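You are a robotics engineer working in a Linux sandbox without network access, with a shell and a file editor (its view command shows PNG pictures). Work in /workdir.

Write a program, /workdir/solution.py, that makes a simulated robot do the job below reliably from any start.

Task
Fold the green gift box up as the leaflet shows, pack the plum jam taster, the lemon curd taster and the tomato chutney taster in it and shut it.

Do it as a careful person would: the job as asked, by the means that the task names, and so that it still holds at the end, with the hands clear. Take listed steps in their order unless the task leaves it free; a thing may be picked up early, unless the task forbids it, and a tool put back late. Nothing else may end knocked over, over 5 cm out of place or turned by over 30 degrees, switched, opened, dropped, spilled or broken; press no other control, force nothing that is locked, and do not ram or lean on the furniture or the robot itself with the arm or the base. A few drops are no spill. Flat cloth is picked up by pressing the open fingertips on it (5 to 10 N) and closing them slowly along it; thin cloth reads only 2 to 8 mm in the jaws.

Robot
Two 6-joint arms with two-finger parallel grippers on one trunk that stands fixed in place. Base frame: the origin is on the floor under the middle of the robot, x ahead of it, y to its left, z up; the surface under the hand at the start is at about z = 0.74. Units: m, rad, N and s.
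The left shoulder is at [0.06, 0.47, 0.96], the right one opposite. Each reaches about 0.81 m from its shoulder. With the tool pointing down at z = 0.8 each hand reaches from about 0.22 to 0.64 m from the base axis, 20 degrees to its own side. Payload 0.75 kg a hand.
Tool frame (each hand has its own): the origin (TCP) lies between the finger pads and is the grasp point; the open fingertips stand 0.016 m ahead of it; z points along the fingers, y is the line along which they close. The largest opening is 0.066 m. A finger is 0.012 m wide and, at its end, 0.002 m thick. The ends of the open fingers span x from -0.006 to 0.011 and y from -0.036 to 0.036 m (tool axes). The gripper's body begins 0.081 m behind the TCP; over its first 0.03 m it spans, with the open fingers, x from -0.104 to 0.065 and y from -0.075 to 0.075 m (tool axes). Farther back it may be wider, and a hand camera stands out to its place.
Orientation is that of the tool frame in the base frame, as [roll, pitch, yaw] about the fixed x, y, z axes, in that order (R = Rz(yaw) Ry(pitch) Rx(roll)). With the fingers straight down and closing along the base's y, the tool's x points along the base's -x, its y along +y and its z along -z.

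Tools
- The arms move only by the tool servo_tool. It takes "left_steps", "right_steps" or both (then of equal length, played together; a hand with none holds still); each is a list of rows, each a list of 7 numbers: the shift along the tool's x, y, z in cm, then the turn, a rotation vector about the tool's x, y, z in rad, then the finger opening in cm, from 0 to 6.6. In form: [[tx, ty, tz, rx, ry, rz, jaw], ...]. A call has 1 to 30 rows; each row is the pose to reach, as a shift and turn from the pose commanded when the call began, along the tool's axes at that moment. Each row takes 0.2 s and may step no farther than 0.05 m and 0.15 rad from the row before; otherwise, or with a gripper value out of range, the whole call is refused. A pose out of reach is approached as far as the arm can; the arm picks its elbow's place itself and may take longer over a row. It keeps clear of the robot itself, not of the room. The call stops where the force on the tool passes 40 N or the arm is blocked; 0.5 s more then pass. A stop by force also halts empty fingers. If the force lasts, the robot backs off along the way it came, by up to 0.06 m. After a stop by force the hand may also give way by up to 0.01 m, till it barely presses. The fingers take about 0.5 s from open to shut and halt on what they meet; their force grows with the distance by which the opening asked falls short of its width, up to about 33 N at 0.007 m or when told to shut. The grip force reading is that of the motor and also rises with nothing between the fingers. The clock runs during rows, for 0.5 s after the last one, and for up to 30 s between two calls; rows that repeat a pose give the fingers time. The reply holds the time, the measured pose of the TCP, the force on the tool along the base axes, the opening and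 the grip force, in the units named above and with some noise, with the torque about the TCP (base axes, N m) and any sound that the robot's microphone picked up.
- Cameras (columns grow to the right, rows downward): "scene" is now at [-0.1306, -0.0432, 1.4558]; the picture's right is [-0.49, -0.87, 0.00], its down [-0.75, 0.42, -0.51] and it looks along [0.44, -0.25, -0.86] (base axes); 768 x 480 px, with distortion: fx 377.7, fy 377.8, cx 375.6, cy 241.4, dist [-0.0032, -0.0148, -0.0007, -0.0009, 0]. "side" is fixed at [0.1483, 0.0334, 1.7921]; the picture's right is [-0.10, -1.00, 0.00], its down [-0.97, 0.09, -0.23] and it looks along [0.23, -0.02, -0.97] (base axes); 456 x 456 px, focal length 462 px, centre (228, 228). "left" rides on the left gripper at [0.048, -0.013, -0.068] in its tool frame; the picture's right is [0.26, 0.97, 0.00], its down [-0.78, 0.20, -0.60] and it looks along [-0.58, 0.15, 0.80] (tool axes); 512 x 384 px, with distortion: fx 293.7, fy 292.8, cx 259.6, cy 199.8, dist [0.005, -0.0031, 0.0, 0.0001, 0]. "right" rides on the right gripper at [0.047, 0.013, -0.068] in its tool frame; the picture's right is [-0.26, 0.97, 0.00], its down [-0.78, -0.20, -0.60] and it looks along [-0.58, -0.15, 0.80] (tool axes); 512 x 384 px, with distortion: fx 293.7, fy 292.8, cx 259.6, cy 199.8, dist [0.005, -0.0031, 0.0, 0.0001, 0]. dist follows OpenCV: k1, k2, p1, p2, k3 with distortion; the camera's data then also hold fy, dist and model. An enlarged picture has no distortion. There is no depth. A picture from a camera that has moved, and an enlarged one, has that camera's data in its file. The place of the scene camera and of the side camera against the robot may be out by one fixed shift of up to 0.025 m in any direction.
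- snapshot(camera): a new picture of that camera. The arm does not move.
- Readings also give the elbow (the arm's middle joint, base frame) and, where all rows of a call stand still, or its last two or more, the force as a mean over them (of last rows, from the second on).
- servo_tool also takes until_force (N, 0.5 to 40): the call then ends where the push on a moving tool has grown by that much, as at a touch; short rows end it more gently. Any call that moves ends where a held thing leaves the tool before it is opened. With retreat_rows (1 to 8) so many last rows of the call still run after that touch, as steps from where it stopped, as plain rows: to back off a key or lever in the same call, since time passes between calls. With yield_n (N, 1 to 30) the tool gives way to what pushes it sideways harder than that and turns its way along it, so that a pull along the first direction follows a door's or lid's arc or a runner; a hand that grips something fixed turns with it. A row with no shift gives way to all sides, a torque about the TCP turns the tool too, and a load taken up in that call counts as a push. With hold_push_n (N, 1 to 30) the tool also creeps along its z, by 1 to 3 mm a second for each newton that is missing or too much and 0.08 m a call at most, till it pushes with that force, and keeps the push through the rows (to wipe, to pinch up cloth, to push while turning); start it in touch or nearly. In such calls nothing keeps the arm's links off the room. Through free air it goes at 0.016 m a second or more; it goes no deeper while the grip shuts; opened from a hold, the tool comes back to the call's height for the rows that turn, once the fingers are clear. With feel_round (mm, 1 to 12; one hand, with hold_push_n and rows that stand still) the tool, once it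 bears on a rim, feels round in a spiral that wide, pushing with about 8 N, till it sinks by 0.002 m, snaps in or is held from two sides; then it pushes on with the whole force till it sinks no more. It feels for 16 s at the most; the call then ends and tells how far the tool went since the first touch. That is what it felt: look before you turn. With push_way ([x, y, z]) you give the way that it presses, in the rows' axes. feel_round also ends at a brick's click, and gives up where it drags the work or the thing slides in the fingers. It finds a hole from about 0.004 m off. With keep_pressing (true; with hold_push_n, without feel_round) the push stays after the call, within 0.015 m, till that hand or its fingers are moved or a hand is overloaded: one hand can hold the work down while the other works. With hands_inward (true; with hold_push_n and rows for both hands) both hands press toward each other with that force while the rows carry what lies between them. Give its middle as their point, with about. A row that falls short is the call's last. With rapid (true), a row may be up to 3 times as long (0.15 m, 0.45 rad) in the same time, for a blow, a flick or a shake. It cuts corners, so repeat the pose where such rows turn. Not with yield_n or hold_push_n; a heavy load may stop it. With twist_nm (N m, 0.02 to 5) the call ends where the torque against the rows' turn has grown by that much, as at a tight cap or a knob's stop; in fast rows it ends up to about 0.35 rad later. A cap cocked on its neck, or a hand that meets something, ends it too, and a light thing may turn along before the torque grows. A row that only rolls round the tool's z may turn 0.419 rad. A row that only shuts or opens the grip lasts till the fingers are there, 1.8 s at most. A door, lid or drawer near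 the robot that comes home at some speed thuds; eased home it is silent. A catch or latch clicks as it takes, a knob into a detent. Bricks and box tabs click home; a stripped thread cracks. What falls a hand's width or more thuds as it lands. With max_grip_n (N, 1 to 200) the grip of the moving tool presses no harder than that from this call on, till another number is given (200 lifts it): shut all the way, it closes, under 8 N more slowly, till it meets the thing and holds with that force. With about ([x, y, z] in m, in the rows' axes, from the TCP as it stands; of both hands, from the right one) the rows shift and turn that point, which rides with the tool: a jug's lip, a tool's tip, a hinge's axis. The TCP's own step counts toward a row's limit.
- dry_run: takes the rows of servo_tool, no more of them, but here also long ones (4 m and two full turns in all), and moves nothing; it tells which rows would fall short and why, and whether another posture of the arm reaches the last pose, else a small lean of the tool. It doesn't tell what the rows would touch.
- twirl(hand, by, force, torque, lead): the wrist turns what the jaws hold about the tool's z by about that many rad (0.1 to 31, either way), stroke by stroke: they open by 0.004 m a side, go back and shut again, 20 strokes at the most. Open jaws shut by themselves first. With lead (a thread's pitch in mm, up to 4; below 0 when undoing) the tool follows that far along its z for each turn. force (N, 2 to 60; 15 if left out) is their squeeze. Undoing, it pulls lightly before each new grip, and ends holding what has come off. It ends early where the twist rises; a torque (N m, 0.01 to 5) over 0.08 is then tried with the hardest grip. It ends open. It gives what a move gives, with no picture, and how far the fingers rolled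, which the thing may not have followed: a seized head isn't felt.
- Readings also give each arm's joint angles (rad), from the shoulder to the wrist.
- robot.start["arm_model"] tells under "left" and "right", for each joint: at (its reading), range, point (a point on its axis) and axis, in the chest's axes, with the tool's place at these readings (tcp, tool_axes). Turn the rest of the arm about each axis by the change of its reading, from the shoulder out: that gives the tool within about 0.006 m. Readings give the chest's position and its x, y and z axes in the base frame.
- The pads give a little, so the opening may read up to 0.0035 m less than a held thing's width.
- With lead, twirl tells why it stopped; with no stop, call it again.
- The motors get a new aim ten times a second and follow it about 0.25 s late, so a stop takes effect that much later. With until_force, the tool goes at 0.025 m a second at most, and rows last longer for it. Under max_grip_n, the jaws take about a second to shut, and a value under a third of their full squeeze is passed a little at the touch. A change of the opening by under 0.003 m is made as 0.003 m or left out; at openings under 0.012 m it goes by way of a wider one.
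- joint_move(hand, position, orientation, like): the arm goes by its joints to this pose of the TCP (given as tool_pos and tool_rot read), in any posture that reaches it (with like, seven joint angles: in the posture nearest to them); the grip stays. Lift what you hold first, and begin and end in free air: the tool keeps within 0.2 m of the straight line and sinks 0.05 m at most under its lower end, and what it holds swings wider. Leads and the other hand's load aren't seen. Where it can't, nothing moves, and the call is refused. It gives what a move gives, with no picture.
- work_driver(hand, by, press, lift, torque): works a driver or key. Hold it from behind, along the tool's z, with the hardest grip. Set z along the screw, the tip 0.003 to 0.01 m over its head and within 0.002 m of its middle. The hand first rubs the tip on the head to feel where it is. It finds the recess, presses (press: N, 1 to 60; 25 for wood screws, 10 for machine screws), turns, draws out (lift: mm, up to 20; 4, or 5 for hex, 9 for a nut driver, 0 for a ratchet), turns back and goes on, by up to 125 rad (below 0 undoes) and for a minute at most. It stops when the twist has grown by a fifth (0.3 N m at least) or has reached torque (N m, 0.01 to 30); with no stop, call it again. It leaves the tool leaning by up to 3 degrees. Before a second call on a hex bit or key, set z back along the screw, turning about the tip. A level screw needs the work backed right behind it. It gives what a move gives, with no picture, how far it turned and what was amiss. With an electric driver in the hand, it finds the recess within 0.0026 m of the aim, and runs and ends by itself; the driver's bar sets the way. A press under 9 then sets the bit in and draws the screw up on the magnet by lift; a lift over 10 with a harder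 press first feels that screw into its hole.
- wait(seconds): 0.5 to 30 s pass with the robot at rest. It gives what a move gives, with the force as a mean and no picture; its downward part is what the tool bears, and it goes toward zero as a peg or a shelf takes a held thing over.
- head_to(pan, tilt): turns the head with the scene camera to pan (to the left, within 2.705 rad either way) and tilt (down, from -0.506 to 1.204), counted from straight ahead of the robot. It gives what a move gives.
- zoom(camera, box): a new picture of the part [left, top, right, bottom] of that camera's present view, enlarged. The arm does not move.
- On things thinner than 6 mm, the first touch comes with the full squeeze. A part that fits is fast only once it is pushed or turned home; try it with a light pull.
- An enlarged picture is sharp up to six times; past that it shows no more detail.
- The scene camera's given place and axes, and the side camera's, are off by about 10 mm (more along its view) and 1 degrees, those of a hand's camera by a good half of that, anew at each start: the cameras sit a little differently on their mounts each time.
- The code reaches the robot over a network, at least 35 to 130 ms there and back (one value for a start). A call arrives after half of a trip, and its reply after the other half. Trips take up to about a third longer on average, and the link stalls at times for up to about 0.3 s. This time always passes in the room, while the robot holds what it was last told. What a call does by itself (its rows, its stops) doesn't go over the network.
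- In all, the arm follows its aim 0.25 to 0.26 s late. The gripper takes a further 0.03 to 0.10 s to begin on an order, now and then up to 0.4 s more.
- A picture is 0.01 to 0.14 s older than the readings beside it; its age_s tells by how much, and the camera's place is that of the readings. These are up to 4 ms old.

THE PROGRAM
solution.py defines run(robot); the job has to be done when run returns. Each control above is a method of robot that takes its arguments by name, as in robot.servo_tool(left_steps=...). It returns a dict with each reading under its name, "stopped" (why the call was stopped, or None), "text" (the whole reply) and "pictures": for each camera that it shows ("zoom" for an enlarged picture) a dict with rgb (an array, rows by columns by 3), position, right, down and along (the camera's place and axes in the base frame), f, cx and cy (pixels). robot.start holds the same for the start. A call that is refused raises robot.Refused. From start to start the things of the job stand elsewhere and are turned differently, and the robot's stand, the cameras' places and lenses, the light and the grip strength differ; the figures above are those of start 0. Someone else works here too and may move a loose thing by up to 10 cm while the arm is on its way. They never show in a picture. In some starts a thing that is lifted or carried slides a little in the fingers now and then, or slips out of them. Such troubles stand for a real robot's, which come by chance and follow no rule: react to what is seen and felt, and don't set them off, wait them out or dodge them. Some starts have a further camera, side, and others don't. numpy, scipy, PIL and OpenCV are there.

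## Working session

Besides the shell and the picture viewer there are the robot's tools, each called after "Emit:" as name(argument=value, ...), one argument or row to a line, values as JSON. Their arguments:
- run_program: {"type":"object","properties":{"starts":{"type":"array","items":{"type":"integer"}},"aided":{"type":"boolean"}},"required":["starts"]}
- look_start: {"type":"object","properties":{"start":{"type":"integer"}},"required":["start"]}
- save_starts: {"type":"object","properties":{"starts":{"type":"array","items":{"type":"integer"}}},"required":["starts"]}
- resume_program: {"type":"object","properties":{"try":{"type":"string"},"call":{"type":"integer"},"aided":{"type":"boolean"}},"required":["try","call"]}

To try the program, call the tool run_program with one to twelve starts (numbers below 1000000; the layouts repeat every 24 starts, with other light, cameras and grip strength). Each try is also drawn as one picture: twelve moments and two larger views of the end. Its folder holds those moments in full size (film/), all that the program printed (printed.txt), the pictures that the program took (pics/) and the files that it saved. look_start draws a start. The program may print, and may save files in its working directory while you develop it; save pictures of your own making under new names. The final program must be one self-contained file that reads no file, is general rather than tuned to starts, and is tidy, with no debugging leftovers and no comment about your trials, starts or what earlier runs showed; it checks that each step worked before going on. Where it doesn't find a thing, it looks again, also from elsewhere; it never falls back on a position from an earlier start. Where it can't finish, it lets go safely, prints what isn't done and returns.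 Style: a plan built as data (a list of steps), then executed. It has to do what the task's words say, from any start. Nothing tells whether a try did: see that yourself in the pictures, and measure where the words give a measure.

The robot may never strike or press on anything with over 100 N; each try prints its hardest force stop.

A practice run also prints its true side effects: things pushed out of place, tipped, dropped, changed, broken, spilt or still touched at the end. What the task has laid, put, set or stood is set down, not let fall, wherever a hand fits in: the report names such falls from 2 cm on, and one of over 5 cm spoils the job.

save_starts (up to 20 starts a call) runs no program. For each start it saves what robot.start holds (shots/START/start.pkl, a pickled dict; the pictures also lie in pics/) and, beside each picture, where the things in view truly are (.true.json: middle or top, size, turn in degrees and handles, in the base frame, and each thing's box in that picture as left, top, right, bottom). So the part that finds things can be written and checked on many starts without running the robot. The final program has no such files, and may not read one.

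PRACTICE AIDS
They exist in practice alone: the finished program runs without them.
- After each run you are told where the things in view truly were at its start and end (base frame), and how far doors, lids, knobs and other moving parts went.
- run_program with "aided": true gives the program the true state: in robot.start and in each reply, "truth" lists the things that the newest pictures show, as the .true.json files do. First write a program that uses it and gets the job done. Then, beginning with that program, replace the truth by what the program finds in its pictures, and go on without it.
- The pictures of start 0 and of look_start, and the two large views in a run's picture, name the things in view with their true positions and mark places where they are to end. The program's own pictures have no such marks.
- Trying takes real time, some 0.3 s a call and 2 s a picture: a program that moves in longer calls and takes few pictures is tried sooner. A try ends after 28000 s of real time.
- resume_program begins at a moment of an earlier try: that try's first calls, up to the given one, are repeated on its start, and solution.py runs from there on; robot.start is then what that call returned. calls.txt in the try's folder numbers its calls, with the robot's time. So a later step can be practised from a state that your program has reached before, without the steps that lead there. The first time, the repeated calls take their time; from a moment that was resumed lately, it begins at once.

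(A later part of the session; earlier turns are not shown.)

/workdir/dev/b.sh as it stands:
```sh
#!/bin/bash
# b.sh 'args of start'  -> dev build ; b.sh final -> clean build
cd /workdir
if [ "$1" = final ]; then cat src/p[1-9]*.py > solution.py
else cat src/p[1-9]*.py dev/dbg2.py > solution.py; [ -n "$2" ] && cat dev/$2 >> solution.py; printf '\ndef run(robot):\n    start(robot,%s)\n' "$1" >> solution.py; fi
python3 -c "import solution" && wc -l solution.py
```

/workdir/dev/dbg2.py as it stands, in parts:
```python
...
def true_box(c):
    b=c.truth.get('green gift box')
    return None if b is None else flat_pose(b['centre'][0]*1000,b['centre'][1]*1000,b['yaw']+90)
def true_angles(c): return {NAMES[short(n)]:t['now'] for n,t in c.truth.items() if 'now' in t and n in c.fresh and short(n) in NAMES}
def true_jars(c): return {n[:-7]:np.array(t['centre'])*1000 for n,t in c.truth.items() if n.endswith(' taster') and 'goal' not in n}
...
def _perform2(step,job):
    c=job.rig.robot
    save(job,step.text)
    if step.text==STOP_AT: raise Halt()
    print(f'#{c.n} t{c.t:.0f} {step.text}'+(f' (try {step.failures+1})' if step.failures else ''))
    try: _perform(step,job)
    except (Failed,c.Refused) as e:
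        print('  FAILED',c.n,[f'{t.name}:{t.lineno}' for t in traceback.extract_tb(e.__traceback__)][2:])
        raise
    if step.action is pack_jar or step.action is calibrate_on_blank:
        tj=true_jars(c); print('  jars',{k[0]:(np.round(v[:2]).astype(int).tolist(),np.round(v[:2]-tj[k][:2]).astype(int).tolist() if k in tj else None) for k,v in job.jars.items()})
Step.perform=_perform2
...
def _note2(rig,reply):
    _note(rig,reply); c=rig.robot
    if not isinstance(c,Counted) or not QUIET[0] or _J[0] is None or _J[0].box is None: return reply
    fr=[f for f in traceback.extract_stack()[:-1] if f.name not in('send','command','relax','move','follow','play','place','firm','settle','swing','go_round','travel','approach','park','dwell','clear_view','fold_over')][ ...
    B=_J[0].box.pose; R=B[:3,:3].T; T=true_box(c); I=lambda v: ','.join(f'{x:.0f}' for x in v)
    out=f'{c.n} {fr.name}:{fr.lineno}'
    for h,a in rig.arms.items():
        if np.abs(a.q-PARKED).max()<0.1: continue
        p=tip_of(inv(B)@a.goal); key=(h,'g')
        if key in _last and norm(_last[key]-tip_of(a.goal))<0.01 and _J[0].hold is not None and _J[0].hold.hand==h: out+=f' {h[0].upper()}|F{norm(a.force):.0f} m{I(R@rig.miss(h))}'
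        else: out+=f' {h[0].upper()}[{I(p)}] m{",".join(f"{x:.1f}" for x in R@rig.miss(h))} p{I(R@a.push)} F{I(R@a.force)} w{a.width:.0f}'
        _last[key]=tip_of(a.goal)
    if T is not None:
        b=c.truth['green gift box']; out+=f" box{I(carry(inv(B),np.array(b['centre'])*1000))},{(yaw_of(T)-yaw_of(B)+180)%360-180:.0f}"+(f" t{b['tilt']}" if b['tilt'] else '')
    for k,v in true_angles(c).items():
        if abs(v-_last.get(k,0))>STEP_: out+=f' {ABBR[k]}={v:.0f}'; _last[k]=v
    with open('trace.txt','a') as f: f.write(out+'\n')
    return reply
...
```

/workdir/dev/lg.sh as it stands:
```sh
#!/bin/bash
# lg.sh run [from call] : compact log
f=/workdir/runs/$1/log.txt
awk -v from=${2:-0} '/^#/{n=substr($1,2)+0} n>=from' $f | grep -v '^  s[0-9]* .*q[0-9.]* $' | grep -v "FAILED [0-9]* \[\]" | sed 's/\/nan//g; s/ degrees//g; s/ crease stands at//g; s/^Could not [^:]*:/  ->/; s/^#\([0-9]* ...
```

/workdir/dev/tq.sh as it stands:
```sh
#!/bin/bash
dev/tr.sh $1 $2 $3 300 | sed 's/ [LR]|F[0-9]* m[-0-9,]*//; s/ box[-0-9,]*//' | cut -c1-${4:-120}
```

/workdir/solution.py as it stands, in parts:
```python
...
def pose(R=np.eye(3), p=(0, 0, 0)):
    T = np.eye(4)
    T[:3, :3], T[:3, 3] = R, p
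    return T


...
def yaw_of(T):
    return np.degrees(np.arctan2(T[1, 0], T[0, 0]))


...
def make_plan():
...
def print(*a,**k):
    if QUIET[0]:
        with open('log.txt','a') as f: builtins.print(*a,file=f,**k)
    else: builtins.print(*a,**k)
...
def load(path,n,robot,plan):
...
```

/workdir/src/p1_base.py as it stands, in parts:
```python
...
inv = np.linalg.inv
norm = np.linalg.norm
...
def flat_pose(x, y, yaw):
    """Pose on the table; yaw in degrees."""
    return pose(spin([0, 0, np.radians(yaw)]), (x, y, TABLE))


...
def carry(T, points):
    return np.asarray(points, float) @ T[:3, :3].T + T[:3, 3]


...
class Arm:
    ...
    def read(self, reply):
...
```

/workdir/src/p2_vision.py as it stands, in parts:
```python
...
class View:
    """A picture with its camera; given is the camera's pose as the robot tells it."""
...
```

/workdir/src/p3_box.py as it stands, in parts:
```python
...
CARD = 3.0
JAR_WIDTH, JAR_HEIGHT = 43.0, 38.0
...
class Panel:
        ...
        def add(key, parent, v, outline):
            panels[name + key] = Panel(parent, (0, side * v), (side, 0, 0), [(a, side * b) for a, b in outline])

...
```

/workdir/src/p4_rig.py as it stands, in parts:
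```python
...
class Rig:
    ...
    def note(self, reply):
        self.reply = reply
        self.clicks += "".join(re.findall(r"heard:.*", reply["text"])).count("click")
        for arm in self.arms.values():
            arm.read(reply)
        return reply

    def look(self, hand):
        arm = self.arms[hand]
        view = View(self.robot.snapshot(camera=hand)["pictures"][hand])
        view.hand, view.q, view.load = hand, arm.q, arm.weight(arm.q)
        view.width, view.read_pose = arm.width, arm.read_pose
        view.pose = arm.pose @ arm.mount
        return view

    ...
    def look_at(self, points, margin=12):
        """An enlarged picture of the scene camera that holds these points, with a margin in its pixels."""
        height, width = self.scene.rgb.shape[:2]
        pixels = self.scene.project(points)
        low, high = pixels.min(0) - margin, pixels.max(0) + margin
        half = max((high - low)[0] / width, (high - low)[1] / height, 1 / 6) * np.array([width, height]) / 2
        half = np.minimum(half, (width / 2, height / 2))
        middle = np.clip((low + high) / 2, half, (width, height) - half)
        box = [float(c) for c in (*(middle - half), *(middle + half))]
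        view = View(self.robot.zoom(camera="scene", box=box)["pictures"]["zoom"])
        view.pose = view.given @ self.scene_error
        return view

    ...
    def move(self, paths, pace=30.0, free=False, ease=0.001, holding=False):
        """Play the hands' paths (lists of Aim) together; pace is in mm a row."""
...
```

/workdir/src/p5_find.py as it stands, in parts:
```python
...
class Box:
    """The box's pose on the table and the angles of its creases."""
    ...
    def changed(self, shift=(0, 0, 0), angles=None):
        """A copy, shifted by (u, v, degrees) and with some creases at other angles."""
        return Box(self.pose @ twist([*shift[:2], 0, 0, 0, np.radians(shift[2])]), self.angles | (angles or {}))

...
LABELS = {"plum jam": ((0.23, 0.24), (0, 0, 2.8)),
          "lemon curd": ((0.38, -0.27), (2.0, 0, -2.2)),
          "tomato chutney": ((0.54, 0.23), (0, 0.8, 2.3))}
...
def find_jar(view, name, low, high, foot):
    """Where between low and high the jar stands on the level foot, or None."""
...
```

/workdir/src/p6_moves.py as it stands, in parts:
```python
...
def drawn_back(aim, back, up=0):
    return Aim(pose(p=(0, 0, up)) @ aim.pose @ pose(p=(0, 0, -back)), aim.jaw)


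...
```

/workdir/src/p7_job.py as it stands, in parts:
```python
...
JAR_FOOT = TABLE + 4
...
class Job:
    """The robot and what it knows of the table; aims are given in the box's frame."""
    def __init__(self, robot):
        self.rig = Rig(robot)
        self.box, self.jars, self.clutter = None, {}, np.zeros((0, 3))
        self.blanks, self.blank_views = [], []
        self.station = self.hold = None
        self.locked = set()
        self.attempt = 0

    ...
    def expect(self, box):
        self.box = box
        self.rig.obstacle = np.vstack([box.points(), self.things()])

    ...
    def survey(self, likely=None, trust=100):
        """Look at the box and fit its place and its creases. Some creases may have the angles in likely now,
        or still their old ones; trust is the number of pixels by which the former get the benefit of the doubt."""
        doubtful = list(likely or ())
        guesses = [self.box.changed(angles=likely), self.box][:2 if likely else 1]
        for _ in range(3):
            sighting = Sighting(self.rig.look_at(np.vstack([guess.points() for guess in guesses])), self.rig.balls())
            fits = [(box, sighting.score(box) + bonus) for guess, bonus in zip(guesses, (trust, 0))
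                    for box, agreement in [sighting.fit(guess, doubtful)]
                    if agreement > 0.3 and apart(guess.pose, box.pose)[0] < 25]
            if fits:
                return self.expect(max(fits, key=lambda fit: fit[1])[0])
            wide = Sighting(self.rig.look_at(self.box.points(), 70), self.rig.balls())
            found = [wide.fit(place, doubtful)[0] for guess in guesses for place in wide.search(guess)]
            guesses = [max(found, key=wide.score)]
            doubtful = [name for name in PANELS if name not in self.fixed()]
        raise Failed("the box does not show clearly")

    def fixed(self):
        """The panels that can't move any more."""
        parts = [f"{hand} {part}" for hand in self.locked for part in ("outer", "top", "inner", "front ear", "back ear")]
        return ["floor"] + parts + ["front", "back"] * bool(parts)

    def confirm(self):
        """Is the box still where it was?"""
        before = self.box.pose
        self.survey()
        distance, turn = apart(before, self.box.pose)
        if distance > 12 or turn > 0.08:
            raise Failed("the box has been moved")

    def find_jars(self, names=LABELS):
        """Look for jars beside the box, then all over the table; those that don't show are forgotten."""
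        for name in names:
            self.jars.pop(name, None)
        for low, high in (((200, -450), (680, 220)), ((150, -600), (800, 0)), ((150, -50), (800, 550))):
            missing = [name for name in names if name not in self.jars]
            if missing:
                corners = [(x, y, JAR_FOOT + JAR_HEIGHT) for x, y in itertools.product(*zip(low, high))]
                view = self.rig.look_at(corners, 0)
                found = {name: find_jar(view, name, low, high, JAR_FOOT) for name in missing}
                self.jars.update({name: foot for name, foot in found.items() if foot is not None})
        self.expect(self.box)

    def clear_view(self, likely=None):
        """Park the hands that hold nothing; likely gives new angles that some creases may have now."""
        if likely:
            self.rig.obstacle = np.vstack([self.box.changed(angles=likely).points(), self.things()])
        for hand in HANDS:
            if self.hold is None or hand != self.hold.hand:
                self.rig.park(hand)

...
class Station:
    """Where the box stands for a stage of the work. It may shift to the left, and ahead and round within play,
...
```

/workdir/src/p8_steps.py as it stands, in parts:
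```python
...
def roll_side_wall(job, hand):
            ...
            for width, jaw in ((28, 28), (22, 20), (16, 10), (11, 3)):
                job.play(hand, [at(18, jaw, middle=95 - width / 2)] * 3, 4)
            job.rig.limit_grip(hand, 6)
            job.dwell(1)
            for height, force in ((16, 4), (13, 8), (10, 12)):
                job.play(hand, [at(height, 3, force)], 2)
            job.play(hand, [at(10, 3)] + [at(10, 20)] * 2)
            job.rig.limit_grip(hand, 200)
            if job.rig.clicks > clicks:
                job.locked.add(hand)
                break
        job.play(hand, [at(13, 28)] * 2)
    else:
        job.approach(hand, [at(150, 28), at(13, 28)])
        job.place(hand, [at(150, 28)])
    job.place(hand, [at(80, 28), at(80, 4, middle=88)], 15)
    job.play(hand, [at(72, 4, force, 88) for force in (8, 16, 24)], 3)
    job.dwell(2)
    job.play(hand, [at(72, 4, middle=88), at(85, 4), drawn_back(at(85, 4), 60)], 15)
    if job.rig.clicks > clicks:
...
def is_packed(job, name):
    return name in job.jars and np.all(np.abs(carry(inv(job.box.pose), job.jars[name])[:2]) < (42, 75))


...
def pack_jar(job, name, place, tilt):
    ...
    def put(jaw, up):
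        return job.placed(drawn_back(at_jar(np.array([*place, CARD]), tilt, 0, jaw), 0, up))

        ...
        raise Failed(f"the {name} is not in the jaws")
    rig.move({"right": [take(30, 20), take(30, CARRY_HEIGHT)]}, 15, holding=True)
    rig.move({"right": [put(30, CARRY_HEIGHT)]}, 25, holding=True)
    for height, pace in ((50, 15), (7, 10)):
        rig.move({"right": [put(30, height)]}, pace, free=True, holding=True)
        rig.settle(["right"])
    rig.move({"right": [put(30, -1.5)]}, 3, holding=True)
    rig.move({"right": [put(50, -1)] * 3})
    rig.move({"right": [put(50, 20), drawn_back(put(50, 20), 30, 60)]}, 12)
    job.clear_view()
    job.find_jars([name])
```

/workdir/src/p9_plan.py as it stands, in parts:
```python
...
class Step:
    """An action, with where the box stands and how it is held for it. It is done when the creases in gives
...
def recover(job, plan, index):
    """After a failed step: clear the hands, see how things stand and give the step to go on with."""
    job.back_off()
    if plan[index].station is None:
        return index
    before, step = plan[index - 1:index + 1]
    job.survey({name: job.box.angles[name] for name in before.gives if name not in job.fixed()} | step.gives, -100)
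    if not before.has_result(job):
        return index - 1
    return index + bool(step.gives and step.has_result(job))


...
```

```bash
cd /workdir && dev/lg.sh 099_start7 790 | head -22; dev/tq.sh 099_start7 839 888 110; cat > /tmp/a.py <<'E'
import sys; sys.path.insert(0,'/workdir')
import solution as S, numpy as np
plan=S.make_plan()
for n in (839,856,888):
    job,text=S.load('099_start7',n,None,plan); print(text,job.jars,job.box.pose[:2,3],S.yaw_of(job.box.pose))
E
python3 /tmp/a.py; grep -n "def find_jar" -A48 src/p5_find.py
```

```text
#793 pack plum jam
  s795 err[0 6]1 q0.52 fw=78/90
  jars {'l': ([398, -221], [6, 7]), 't': ([377, -280], [6, 7]), 'p': ([361, 122], [1, 4])}
#839 pack lemon curd
  FAILED 852 ['pack_jar:1883']
  -> lemon curd is not under hand.
#856 pack plum jam
  jars {'l': ([407, -192], [5, 7]), 't': ([377, -280], [6, 7]), 'p': ([361, 121], [1, 5])}
#888 pack lemon curd (try 2)
  jars {'p': ([361, 121], [1, 5]), 't': ([377, -280], [6, 7]), 'l': ([316, 114], [6, 0])}
#915 pack tomato chutney
  jars {'p': ([361, 121], [1, 5]), 'l': ([316, 114], [6, 0]), 't': ([349, 71], [1, 5])}
#945 fold flap
  s948 err[3 3]1 q0.61 fw=77/90
  s965 err[0 3]1 q0.48 fw=78/90
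  s971 err[0 5]0 q0.41 fw=78/90
  s991 err[1 4]1 q0.38 fw=78/89 tf=76/80
#991 fold left wing
  s1022 err[0 5]0 q0.43 fw=78/89 l=9/1 llw=98
#1022 fold right wing
  s1026 err[1 4]0 q0.44 fw=78/89
  s1035 err[0 5]0 q0.43 fw=78/90
844 pack_jar R[-389,-462,311] m218.5,175.0,-200.2 F-3,0,0 w50
845 pack_jar R[-163,-285,97] m-0.7,-1.7,1.1 F1,0,1 w58
846 pack_jar R[-163,-285,97] m-0.6,-1.6,1.0 F0,0,2 w58
847 pack_jar R[-163,-285,97] m1.0,0.5,0.1 F1,0,2 w58
848 pack_jar R[-163,-285,97] m0.1,0.1,-1.1 F-4,-2,0 w58
850 pack_jar R[-162,-289,62] m2.1,0.4,1.5 F0,1,2 w58
851 pack_jar R[-162,-289,62] m-0.5,-0.3,-0.6 F0,1,1 w58
853 restore R[-162,-289,62] m-0.9,-0.1,-1.4 F0,0,-1 w58
854 withdraw R[-165,-265,167] m0.5,2.5,-0.5 F0,-1,-2 w66
855 withdraw
859 pack_jar R[-389,-462,310] m328.8,418.3,-86.2 F-5,-3,-1 w66
860 pack_jar R[-60,-44,224] m79.9,45.5,-121.5 F-7,-3,0 w66
861 pack_jar R[26,4,97] m0.2,0.6,-1.5 F-1,0,1 w58
862 pack_jar R[26,4,97] m-1.4,-0.5,-5.4 F5,2,-2 w58
863 pack_jar R[26,4,97] m0.3,0.6,1.7 F0,1,-2 w58
864 pack_jar R[26,4,97] m2.4,1.3,8.5 F-4,-2,1 w58
866 pack_jar R[25,1,62] m1.1,1.5,3.8 F1,1,2 w58
867 pack_jar R[25,1,62] m1.4,0.2,0.9 F2,1,1 w58
868 pack_jar R[25,1,62] m-2.1,-0.5,-2.8 F-5,-2,0 w58
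869 pack_jar R[25,1,62] m-0.4,-1.1,-1.8 F6,2,-2 w58
871 pack_jar R[26,1,27] m-1.0,0.5,-0.4 F1,1,1 w58
872 pack_jar R[26,1,27] m0.0,0.1,-1.0 F-7,-3,1 w58
873 pack_jar R[26,1,27] m0.8,-0.4,0.5 F0,0,-1 w58
874 pack_jar R[26,1,27] m0.4,0.4,0.8 F7,4,-3 w58
875 pack_jar R[26,1,27] m0.3,0.0,0.9 F8,4,0 w42
876 pack_jar R[26,1,109] m-0.3,-1.0,-2.8 F-1,-1,-2 w42
877 pack_jar R[24,0,108] m-1.6,-0.1,-2.7 F8,4,-2 w42
878 pack_jar R[24,0,76] m-0.6,0.7,-0.2 F1,1,1 w42
879 pack_jar R[24,0,33] m-1.5,1.1,-0.5 F1,0,1 w42
880 pack_jar R[24,0,33] m-2.0,0.7,-3.9 F-7,-4,1 w42
881 pack_jar R[24,0,33] m-0.4,-0.1,-2.4 F-1,0,-2 w42
882 pack_jar R[24,0,33] m0.1,0.0,-1.0 F1,1,-3 w42
883 pack_jar R[24,0,24] m1.3,0.6,3.2 F-3,-1,1 w42
884 pack_jar R[24,0,25] m2.4,0.0,3.5 F-2,-1,0 w50
885 pack_jar R[10,0,133] m2.2,0.6,2.4 F-1,0,-2 w50
886 pack_jar R[10,0,133] m-24.9,-17.2,296.9 F1,1,-1 w50
887 pack_jar
pack the lemon curd {'lemon curd': array([ 398.2, -220.8,  744. ]), 'tomato chutney': array([ 377.2, -279.8,  744. ]), 'plum jam': array([361.1, 122.4, 744. ])} [343.9 103.4] 39.31104329268244
pack the plum jam {'lemon curd': array([ 401.4, -223.3,  744. ]), 'tomato chutney': array([ 377.2, -279.8,  744. ])} [343.6 103. ] 39.29245598764877
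pack the lemon curd {'lemon curd': array([ 407. , -192.1,  744. ]), 'tomato chutney': array([ 377.2, -279.8,  744. ]), 'plum jam': array([360.8, 121.1, 744. ])} [343.3 103.2] 39.257476504904545
206:def find_jar(view, name, low, high, foot):
207-    """Where between low and high the jar stands on the level foot, or None."""
208-    chart = Chart(view, foot + JAR_HEIGHT, low, high, 1.0)
209-    shades = np.log(chart.sample(view.smooth) + 15) @ SHADES.T
210-    hue, weights = map(np.float32, LABELS[name])
211-    y, x = np.mgrid[-20:21, -20:21]
212-    radius, sector = np.hypot(x, y), np.floor(np.arctan2(y, x) * 3 / np.pi) % 6
213-    label, gold = (8 < radius) & (radius < 13.2), (14.8 < radius) & (radius < 19)
214-
215-    def mean(image, part):
216-        return cv2.filter2D(image, -1, np.float32(part / part.sum()))
217-
218-    likeness = shades @ weights
219-    steps = np.array([mean(likeness, label & (sector == i)) - mean(likeness, gold & (sector == i)) for i in range(6)])
220-    score = steps.mean(0) - steps.std(0) - norm((mean(shades[..., 1:], label) - hue) / (0.27, 0.4), axis=-1) ** 2
221-    if score.max() < 0.1:
222-        return None
223-    near = norm(chart.points - chart.points.reshape(-1, 3)[score.argmax()], axis=-1) < 5
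224-    peak = np.maximum(steps.mean(0)[near] - 0.85 * steps.mean(0)[near].max(), 0)
225-    return peak @ chart.points[near] / peak.sum() - (0, 0, JAR_HEIGHT)
```

```bash
cd /workdir && sed -n 60,205p src/p5_find.py
```

```text
    image = np.zeros(view.green.shape, np.uint8)
    for corners in faces:
        cv2.fillPoly(image, [np.int32(16 * view.project(corners))], 1, shift=4)
    return image


class Box:
    """The box's pose on the table and the angles of its creases."""

    def __init__(self, pose, angles=None):
        self.pose, self.angles = pose, dict.fromkeys(PANELS, 0.0) | (angles or {})

    def changed(self, shift=(0, 0, 0), angles=None):
        """A copy, shifted by (u, v, degrees) and with some creases at other angles."""
        return Box(self.pose @ twist([*shift[:2], 0, 0, 0, np.radians(shift[2])]), self.angles | (angles or {}))

    def frames(self):
        frames = {None: self.pose}
        for name, panel in PANELS.items():
            frames[name] = frames[panel.parent] @ hinged(panel.point, panel.axis, self.angles[name])
        return [frames[name] for name in PANELS]

    def points(self):
        return np.vstack([carry(F, face_points(panel, 10)) for F, panel in zip(self.frames(), PANELS.values())])

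    def cuts(self):
        """Middle, direction, outward normal and thickness direction of each piece of cut edge."""
        parts = [(carry(F, points), along @ F[:3, :3].T, outward @ F[:3, :3].T, np.tile(F[:3, 2], (len(points), 1)))
                 for F, (points, along, outward) in zip(self.frames(), CUTS.values())]
        return [np.vstack(part) for part in zip(*parts)]

    def hides(self, eye, points):
        """Which points lie behind a panel, seen from eye."""
        hidden = np.zeros(len(points), bool)
        for F, panel in zip(self.frames(), PANELS.values()):
            E, P = (carry(inv(F), p) - (0, 0, CARD / 2) for p in (eye, points))
            behind = np.flatnonzero(P[:, 2] * np.sign(E[2]) < -0.5)
            hidden[behind] |= within(panel.outline, E + (P[behind] - E) * E[2] / (E[2] - P[behind, 2:]))
        return hidden

    def faces(self):
        """The corners of both faces of each panel."""
        return [carry(F, np.insert(panel.outline, 2, z, 1))
                for F, panel in zip(self.frames(), PANELS.values()) for z in (0, CARD)]

    def drawn(self, view):
        """1 where the view should show green card, 0 on cut edges and elsewhere."""
        image = silhouette(view, self.faces())
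        middle, along, outward, across = self.cuts()
        eye = view.pose[:3, 3]
        shown = np.sum(outward * (eye - middle), 1) > 0.2 * norm(eye - middle, axis=1)
        shown[shown] = ~self.hides(eye, middle[shown])
        corners = [(middle + a * along + b * across)[shown] for a, b in ((-2, -1.2), (2, -1.2), (2, 1.2), (-2, 1.2))]
        for quad in np.int32(16 * view.project(np.stack(corners, 1))):
            cv2.fillConvexPoly(image, quad, 0, shift=4)
        return image


class Sighting:
    """A view of the box; balls (centres, radii) cover what stands in front of it."""

    def __init__(self, view, balls=((), ())):
        self.view = view
        self.clear = clear = np.ones(view.green.shape, np.uint8)
        for centre, radius in zip(*balls):
            centre = carry(inv(view.pose), centre)
            cv2.circle(clear, np.int32(view.pixels(centre)), int(radius * view.focal[0] / max(centre[2], 1)), 0, -1)
        green, brown = view.green > 0.04, view.green < -0.045
        self.evidence = (green.astype(np.float32) - (brown | (clear & ~green & (view.bright > 110)).astype(bool)))
        self.evidence *= view.bright > 12

    def score(self, box):
        return cv2.sumElems(self.evidence * box.drawn(self.view))[0]

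    def slide(self, box, steps):
        """Shift and turn the box while that makes it cover more green."""
        best = self.score(box)
        for step in steps:
            for _ in range(12):
                tried = [box.changed(step * way * (1, 1, 0.4)) for way in np.vstack([np.eye(3), -np.eye(3)])]
                scores = [self.score(other) for other in tried]
                if max(scores) <= best:
                    break
                best, box = max(scores), tried[np.argmax(scores)]
        return box

    def search(self, box, count=3):
        """The likeliest places for the box round about, one for each of the best turns."""
        faces, places = Box(np.eye(4), box.angles).faces()[::2], []

        def score(other):
            return cv2.sumElems(self.evidence * silhouette(self.view, [carry(other.pose, face) for face in faces]))[0]

        for turn in range(-60, 61, 15):
            shifts = itertools.product(range(-140, 141, 35), range(-175, 176, 35), [turn])
            places.append(max(map(box.changed, shifts), key=score))
        return sorted(places, key=score)[-count:]

    def scan(self, box, name):
        """Try one crease at all angles; without evidence it keeps the one it has."""
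        angles = np.arange(-9.0, 126, 3)
        scores = [self.score(box.changed(angles={name: angle})) - 1.5 * abs(angle - box.angles[name]) for angle in angles]
        return box.changed(angles={name: angles[np.argmax(scores)]})

    def refine(self, box):
        """Fit pose and angles to the edges of the green faces; also gives the share of those in sight that fit."""
        view, camera = self.view, inv(self.view.pose)
        prior, x = np.r_[10, 10, 4, np.full(len(PANELS), 2.0)], np.zeros(3 + len(PANELS))

        def model(x):
            return box.changed(x[:3], {name: box.angles[name] + change for name, change in zip(PANELS, x[3:])})

        for reach in (6, 4, 3):
            middle, along, outward, across = model(x).cuts()
            lift = CARD / 2 * np.sign(np.sum(across * (view.pose[:3, 3] - middle), 1))[:, None]
            at, normal = view.normals(carry(camera, middle + lift * across), *(d @ camera[:3, :3].T for d in (along, outward)))
            image = model(x).drawn(view)
            inside, outside = (map_coordinates(image, (at + d * normal).T[::-1], order=0) for d in (-2.5, 2))
            found, score = find_edges(view.green, at, normal, reach, card_to_wood)
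            shown = (inside > outside) & ~model(x).hides(view.pose[:3, 3], middle)
            good = shown & (score > 1)

            def residual(x):
                middle, _, _, across = model(x).cuts()
                return np.sum((view.project(middle + lift * across) - found) * normal, 1)[good] / 3

            x, _ = solve_robust(residual, x, prior, reach / 9, 2)
        unhidden = shown & (map_coordinates(self.clear, at.T[::-1], order=0) > 0)
        return model(x), np.sum(np.abs(residual(x)) < 0.5) / (np.sum(unhidden | good) + 10)

    def fit(self, box, doubtful):
        for steps in ((32, 16, 8, 4, 2), (2, 1)):
            box = self.slide(box, steps)
            for name in doubtful:
                box = self.scan(box, name)
        return self.refine(box)


# The label on each jar's lid: its warmth and redness, and the weights of brightness, warmth and redness
# by which it stands out from the gold round it
LABELS = {"plum jam": ((0.23, 0.24), (0, 0, 2.8)),
          "lemon curd": ((0.38, -0.27), (2.0, 0, -2.2)),
          "tomato chutney": ((0.54, 0.23), (0, 0.8, 2.3))}
SHADES = np.float32([(1 / 3, 1 / 3, 1 / 3), (0.5, 0, -0.5), (0.5, -1, 0.5)])
```

```bash
cd /workdir && python3 - <<'E'
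def sub(f,a,b):
    s=open(f).read(); assert s.count(a)==1,(f,a,s.count(a)); open(f,'w').write(s.replace(a,b))
# clicks in every reply
sub('src/p4_rig.py','''        self.clicks += "".join(re.findall(r"heard:.*", reply["text"])).count("click")
        for arm in self.arms.values():
            arm.read(reply)
        return reply
''','''        self.listen(reply)
        for arm in self.arms.values():
            arm.read(reply)
        return reply

    def listen(self, reply):
        self.clicks += "".join(re.findall(r"heard:.*", reply["text"])).count("click")
        return reply
''')
sub('src/p4_rig.py','View(self.robot.zoom(camera="scene", box=box)["pictures"]["zoom"])','View(self.listen(self.robot.zoom(camera="scene", box=box))["pictures"]["zoom"])')
sub('src/p7_job.py','''        self.locked = set()
''','''        self.locked, self.packed = set(), set()
''')
sub('src/p7_job.py','''        doubtful = list(likely or ())
        guesses = [self.box.changed(angles=likely), self.box][:2 if likely else 1]
''','''        likely = {name: angle for name, angle in (likely or {}).items() if name not in self.fixed()}
        doubtful, guesses = list(likely), [self.box.changed(angles=likely), self.box][:2 if likely else 1]
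''')
sub('src/p7_job.py','''    def confirm(self):''','''    def lock(self, hand):
        """A side wall's tabs have clicked home, which squares it, its ears and the walls that bear them."""
        self.locked.add(hand)
        self.expect(self.box.changed(angles=dict.fromkeys(self.fixed()[1:], 89.5)))

    def confirm(self):''')
s=open('src/p7_job.py').read()
a=s.index('    def find_jars('); b=s.index('    def clear_view')
s=s[:a]+'''    def find_jars(self):
        """Look for the loose jars beside the box, in it, then all over the table; those that don't show are forgotten."""
        self.jars, middle = {}, self.box.pose[:2, 3]
        for low, high in (((200, -450), (680, 20)), (middle - 120, middle + 120), ((150, -600), (800, 0)), ((150, -50), (800, 550))):
            missing = [name for name in LABELS if name not in {*self.jars, *self.packed}]
            if missing:
                corners = [(x, y, JAR_FOOT + JAR_HEIGHT) for x, y in itertools.product(*zip(low, high))]
                view = self.rig.look_at(corners, 0)
                found = {name: find_jar(view, name, low, high, JAR_FOOT) for name in missing}
                self.jars.update({name: foot for name, foot in found.items() if foot is not None})
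        self.expect(self.box)

'''+s[b:]
open('src/p7_job.py','w').write(s)
sub('src/p8_steps.py','''            if job.rig.clicks > clicks:
                job.locked.add(hand)
                break
''','''            if job.rig.clicks > clicks:
                job.lock(hand)
                break
''')
sub('src/p8_steps.py','''    if job.rig.clicks > clicks:
        job.locked.add(hand)
''','''    if job.rig.clicks > clicks:
        job.lock(hand)
''')
sub('src/p8_steps.py','''    return name in job.jars and np.all(np.abs(carry(inv(job.box.pose), job.jars[name])[:2]) < (42, 75))
''','''    return name in job.packed
''')
sub('src/p8_steps.py','''    rig.move({"right": [put(50, 20), drawn_back(put(50, 20), 30, 60)]}, 12)
    job.clear_view()
    job.find_jars([name])
''','''    rig.move({"right": [put(50, 20), drawn_back(put(50, 20), 20, 50)]}, 12)
    wanted = carry(job.box.pose, (*place, CARD))
    foot = find_jar(rig.look("right"), name, wanted[:2] - 45, wanted[:2] + 45, wanted[2])
    if foot is not None and norm(foot - wanted) < 9:
        job.packed.add(name)
        del job.jars[name]
    job.clear_view()
''')
sub('src/p9_plan.py','''for name in before.gives if name not in job.fixed()} | step.gives''','''for name in before.gives} | step.gives''')
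sub('dev/dbg2.py','''        tj=true_jars(c); print('  jars',{k[0]:(np.round(v[:2]).astype(int).tolist(),np.round(v[:2]-tj[k][:2]).astype(int).tolist() if k in tj else None) for k,v in job.jars.items()})''',
'''        tj=true_jars(c); print('  jars',{k[0]:np.round(v[:2]-tj[k][:2]).astype(int).tolist() if k in tj else None for k,v in job.jars.items()},{k[0]:np.round(carry(inv(true_box(c)),tj[k])).astype(int).tolist() for k in job.packed if k in tj})''')
sub('dev/dbg2.py','''    for k,v in true_angles(c).items():
''','''    if fr.name=='pack_jar':
        for n,t in c.truth.items():
            if n.endswith(' taster') and n in c.fresh:
                p=carry(inv(B),np.array(t['centre'])*1000)
                if norm(p-_last.get(n,0))>1.5 or t.get('tilt'): out+=f" {n[0]}[{I(p)}]"+(f"t{t['tilt']}" if t.get('tilt') else ''); _last[n]=p
    for k,v in true_angles(c).items():
''')
E
sed -i 's/job.locked.add(step.arguments\[0\]); job.survey({.back.:88,.front.:88})/job.lock(step.arguments[0])/; s/if step.action is pack_jar: job.jars.*/if step.action is pack_jar: job.jars.pop(step.arguments[0],0)/' dev/t58.py
cat > dev/e59.py <<'E'
_mp=make_plan
def make_plan():
    p=_mp(); packs=[s for s in p if s.action is pack_jar]
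    st=Station(345,200,0)
    for s in packs: s.station=st
    return p[:2]+packs
E
dev/b.sh 'attempts=3' e59.py
```

```text
2189 solution.py
```

```bash
cd /workdir && cat > dev/e59.py <<'E'
_mp=make_plan
def fake(job):
    job.expect(Box(flat_pose(345,105,40))); Job.survey=lambda *a:0
class NoStation:
    def bring(s,job): pass
def make_plan():
    p=_mp(); packs=[s for s in p if s.action is pack_jar]
    for s in packs: s.station=NoStation()
    return p[:2]+[Step('fake',fake)]+packs
def save(*a): pass
E
dev/b.sh 'attempts=3' e59.py
```

```text
2193 solution.py
```

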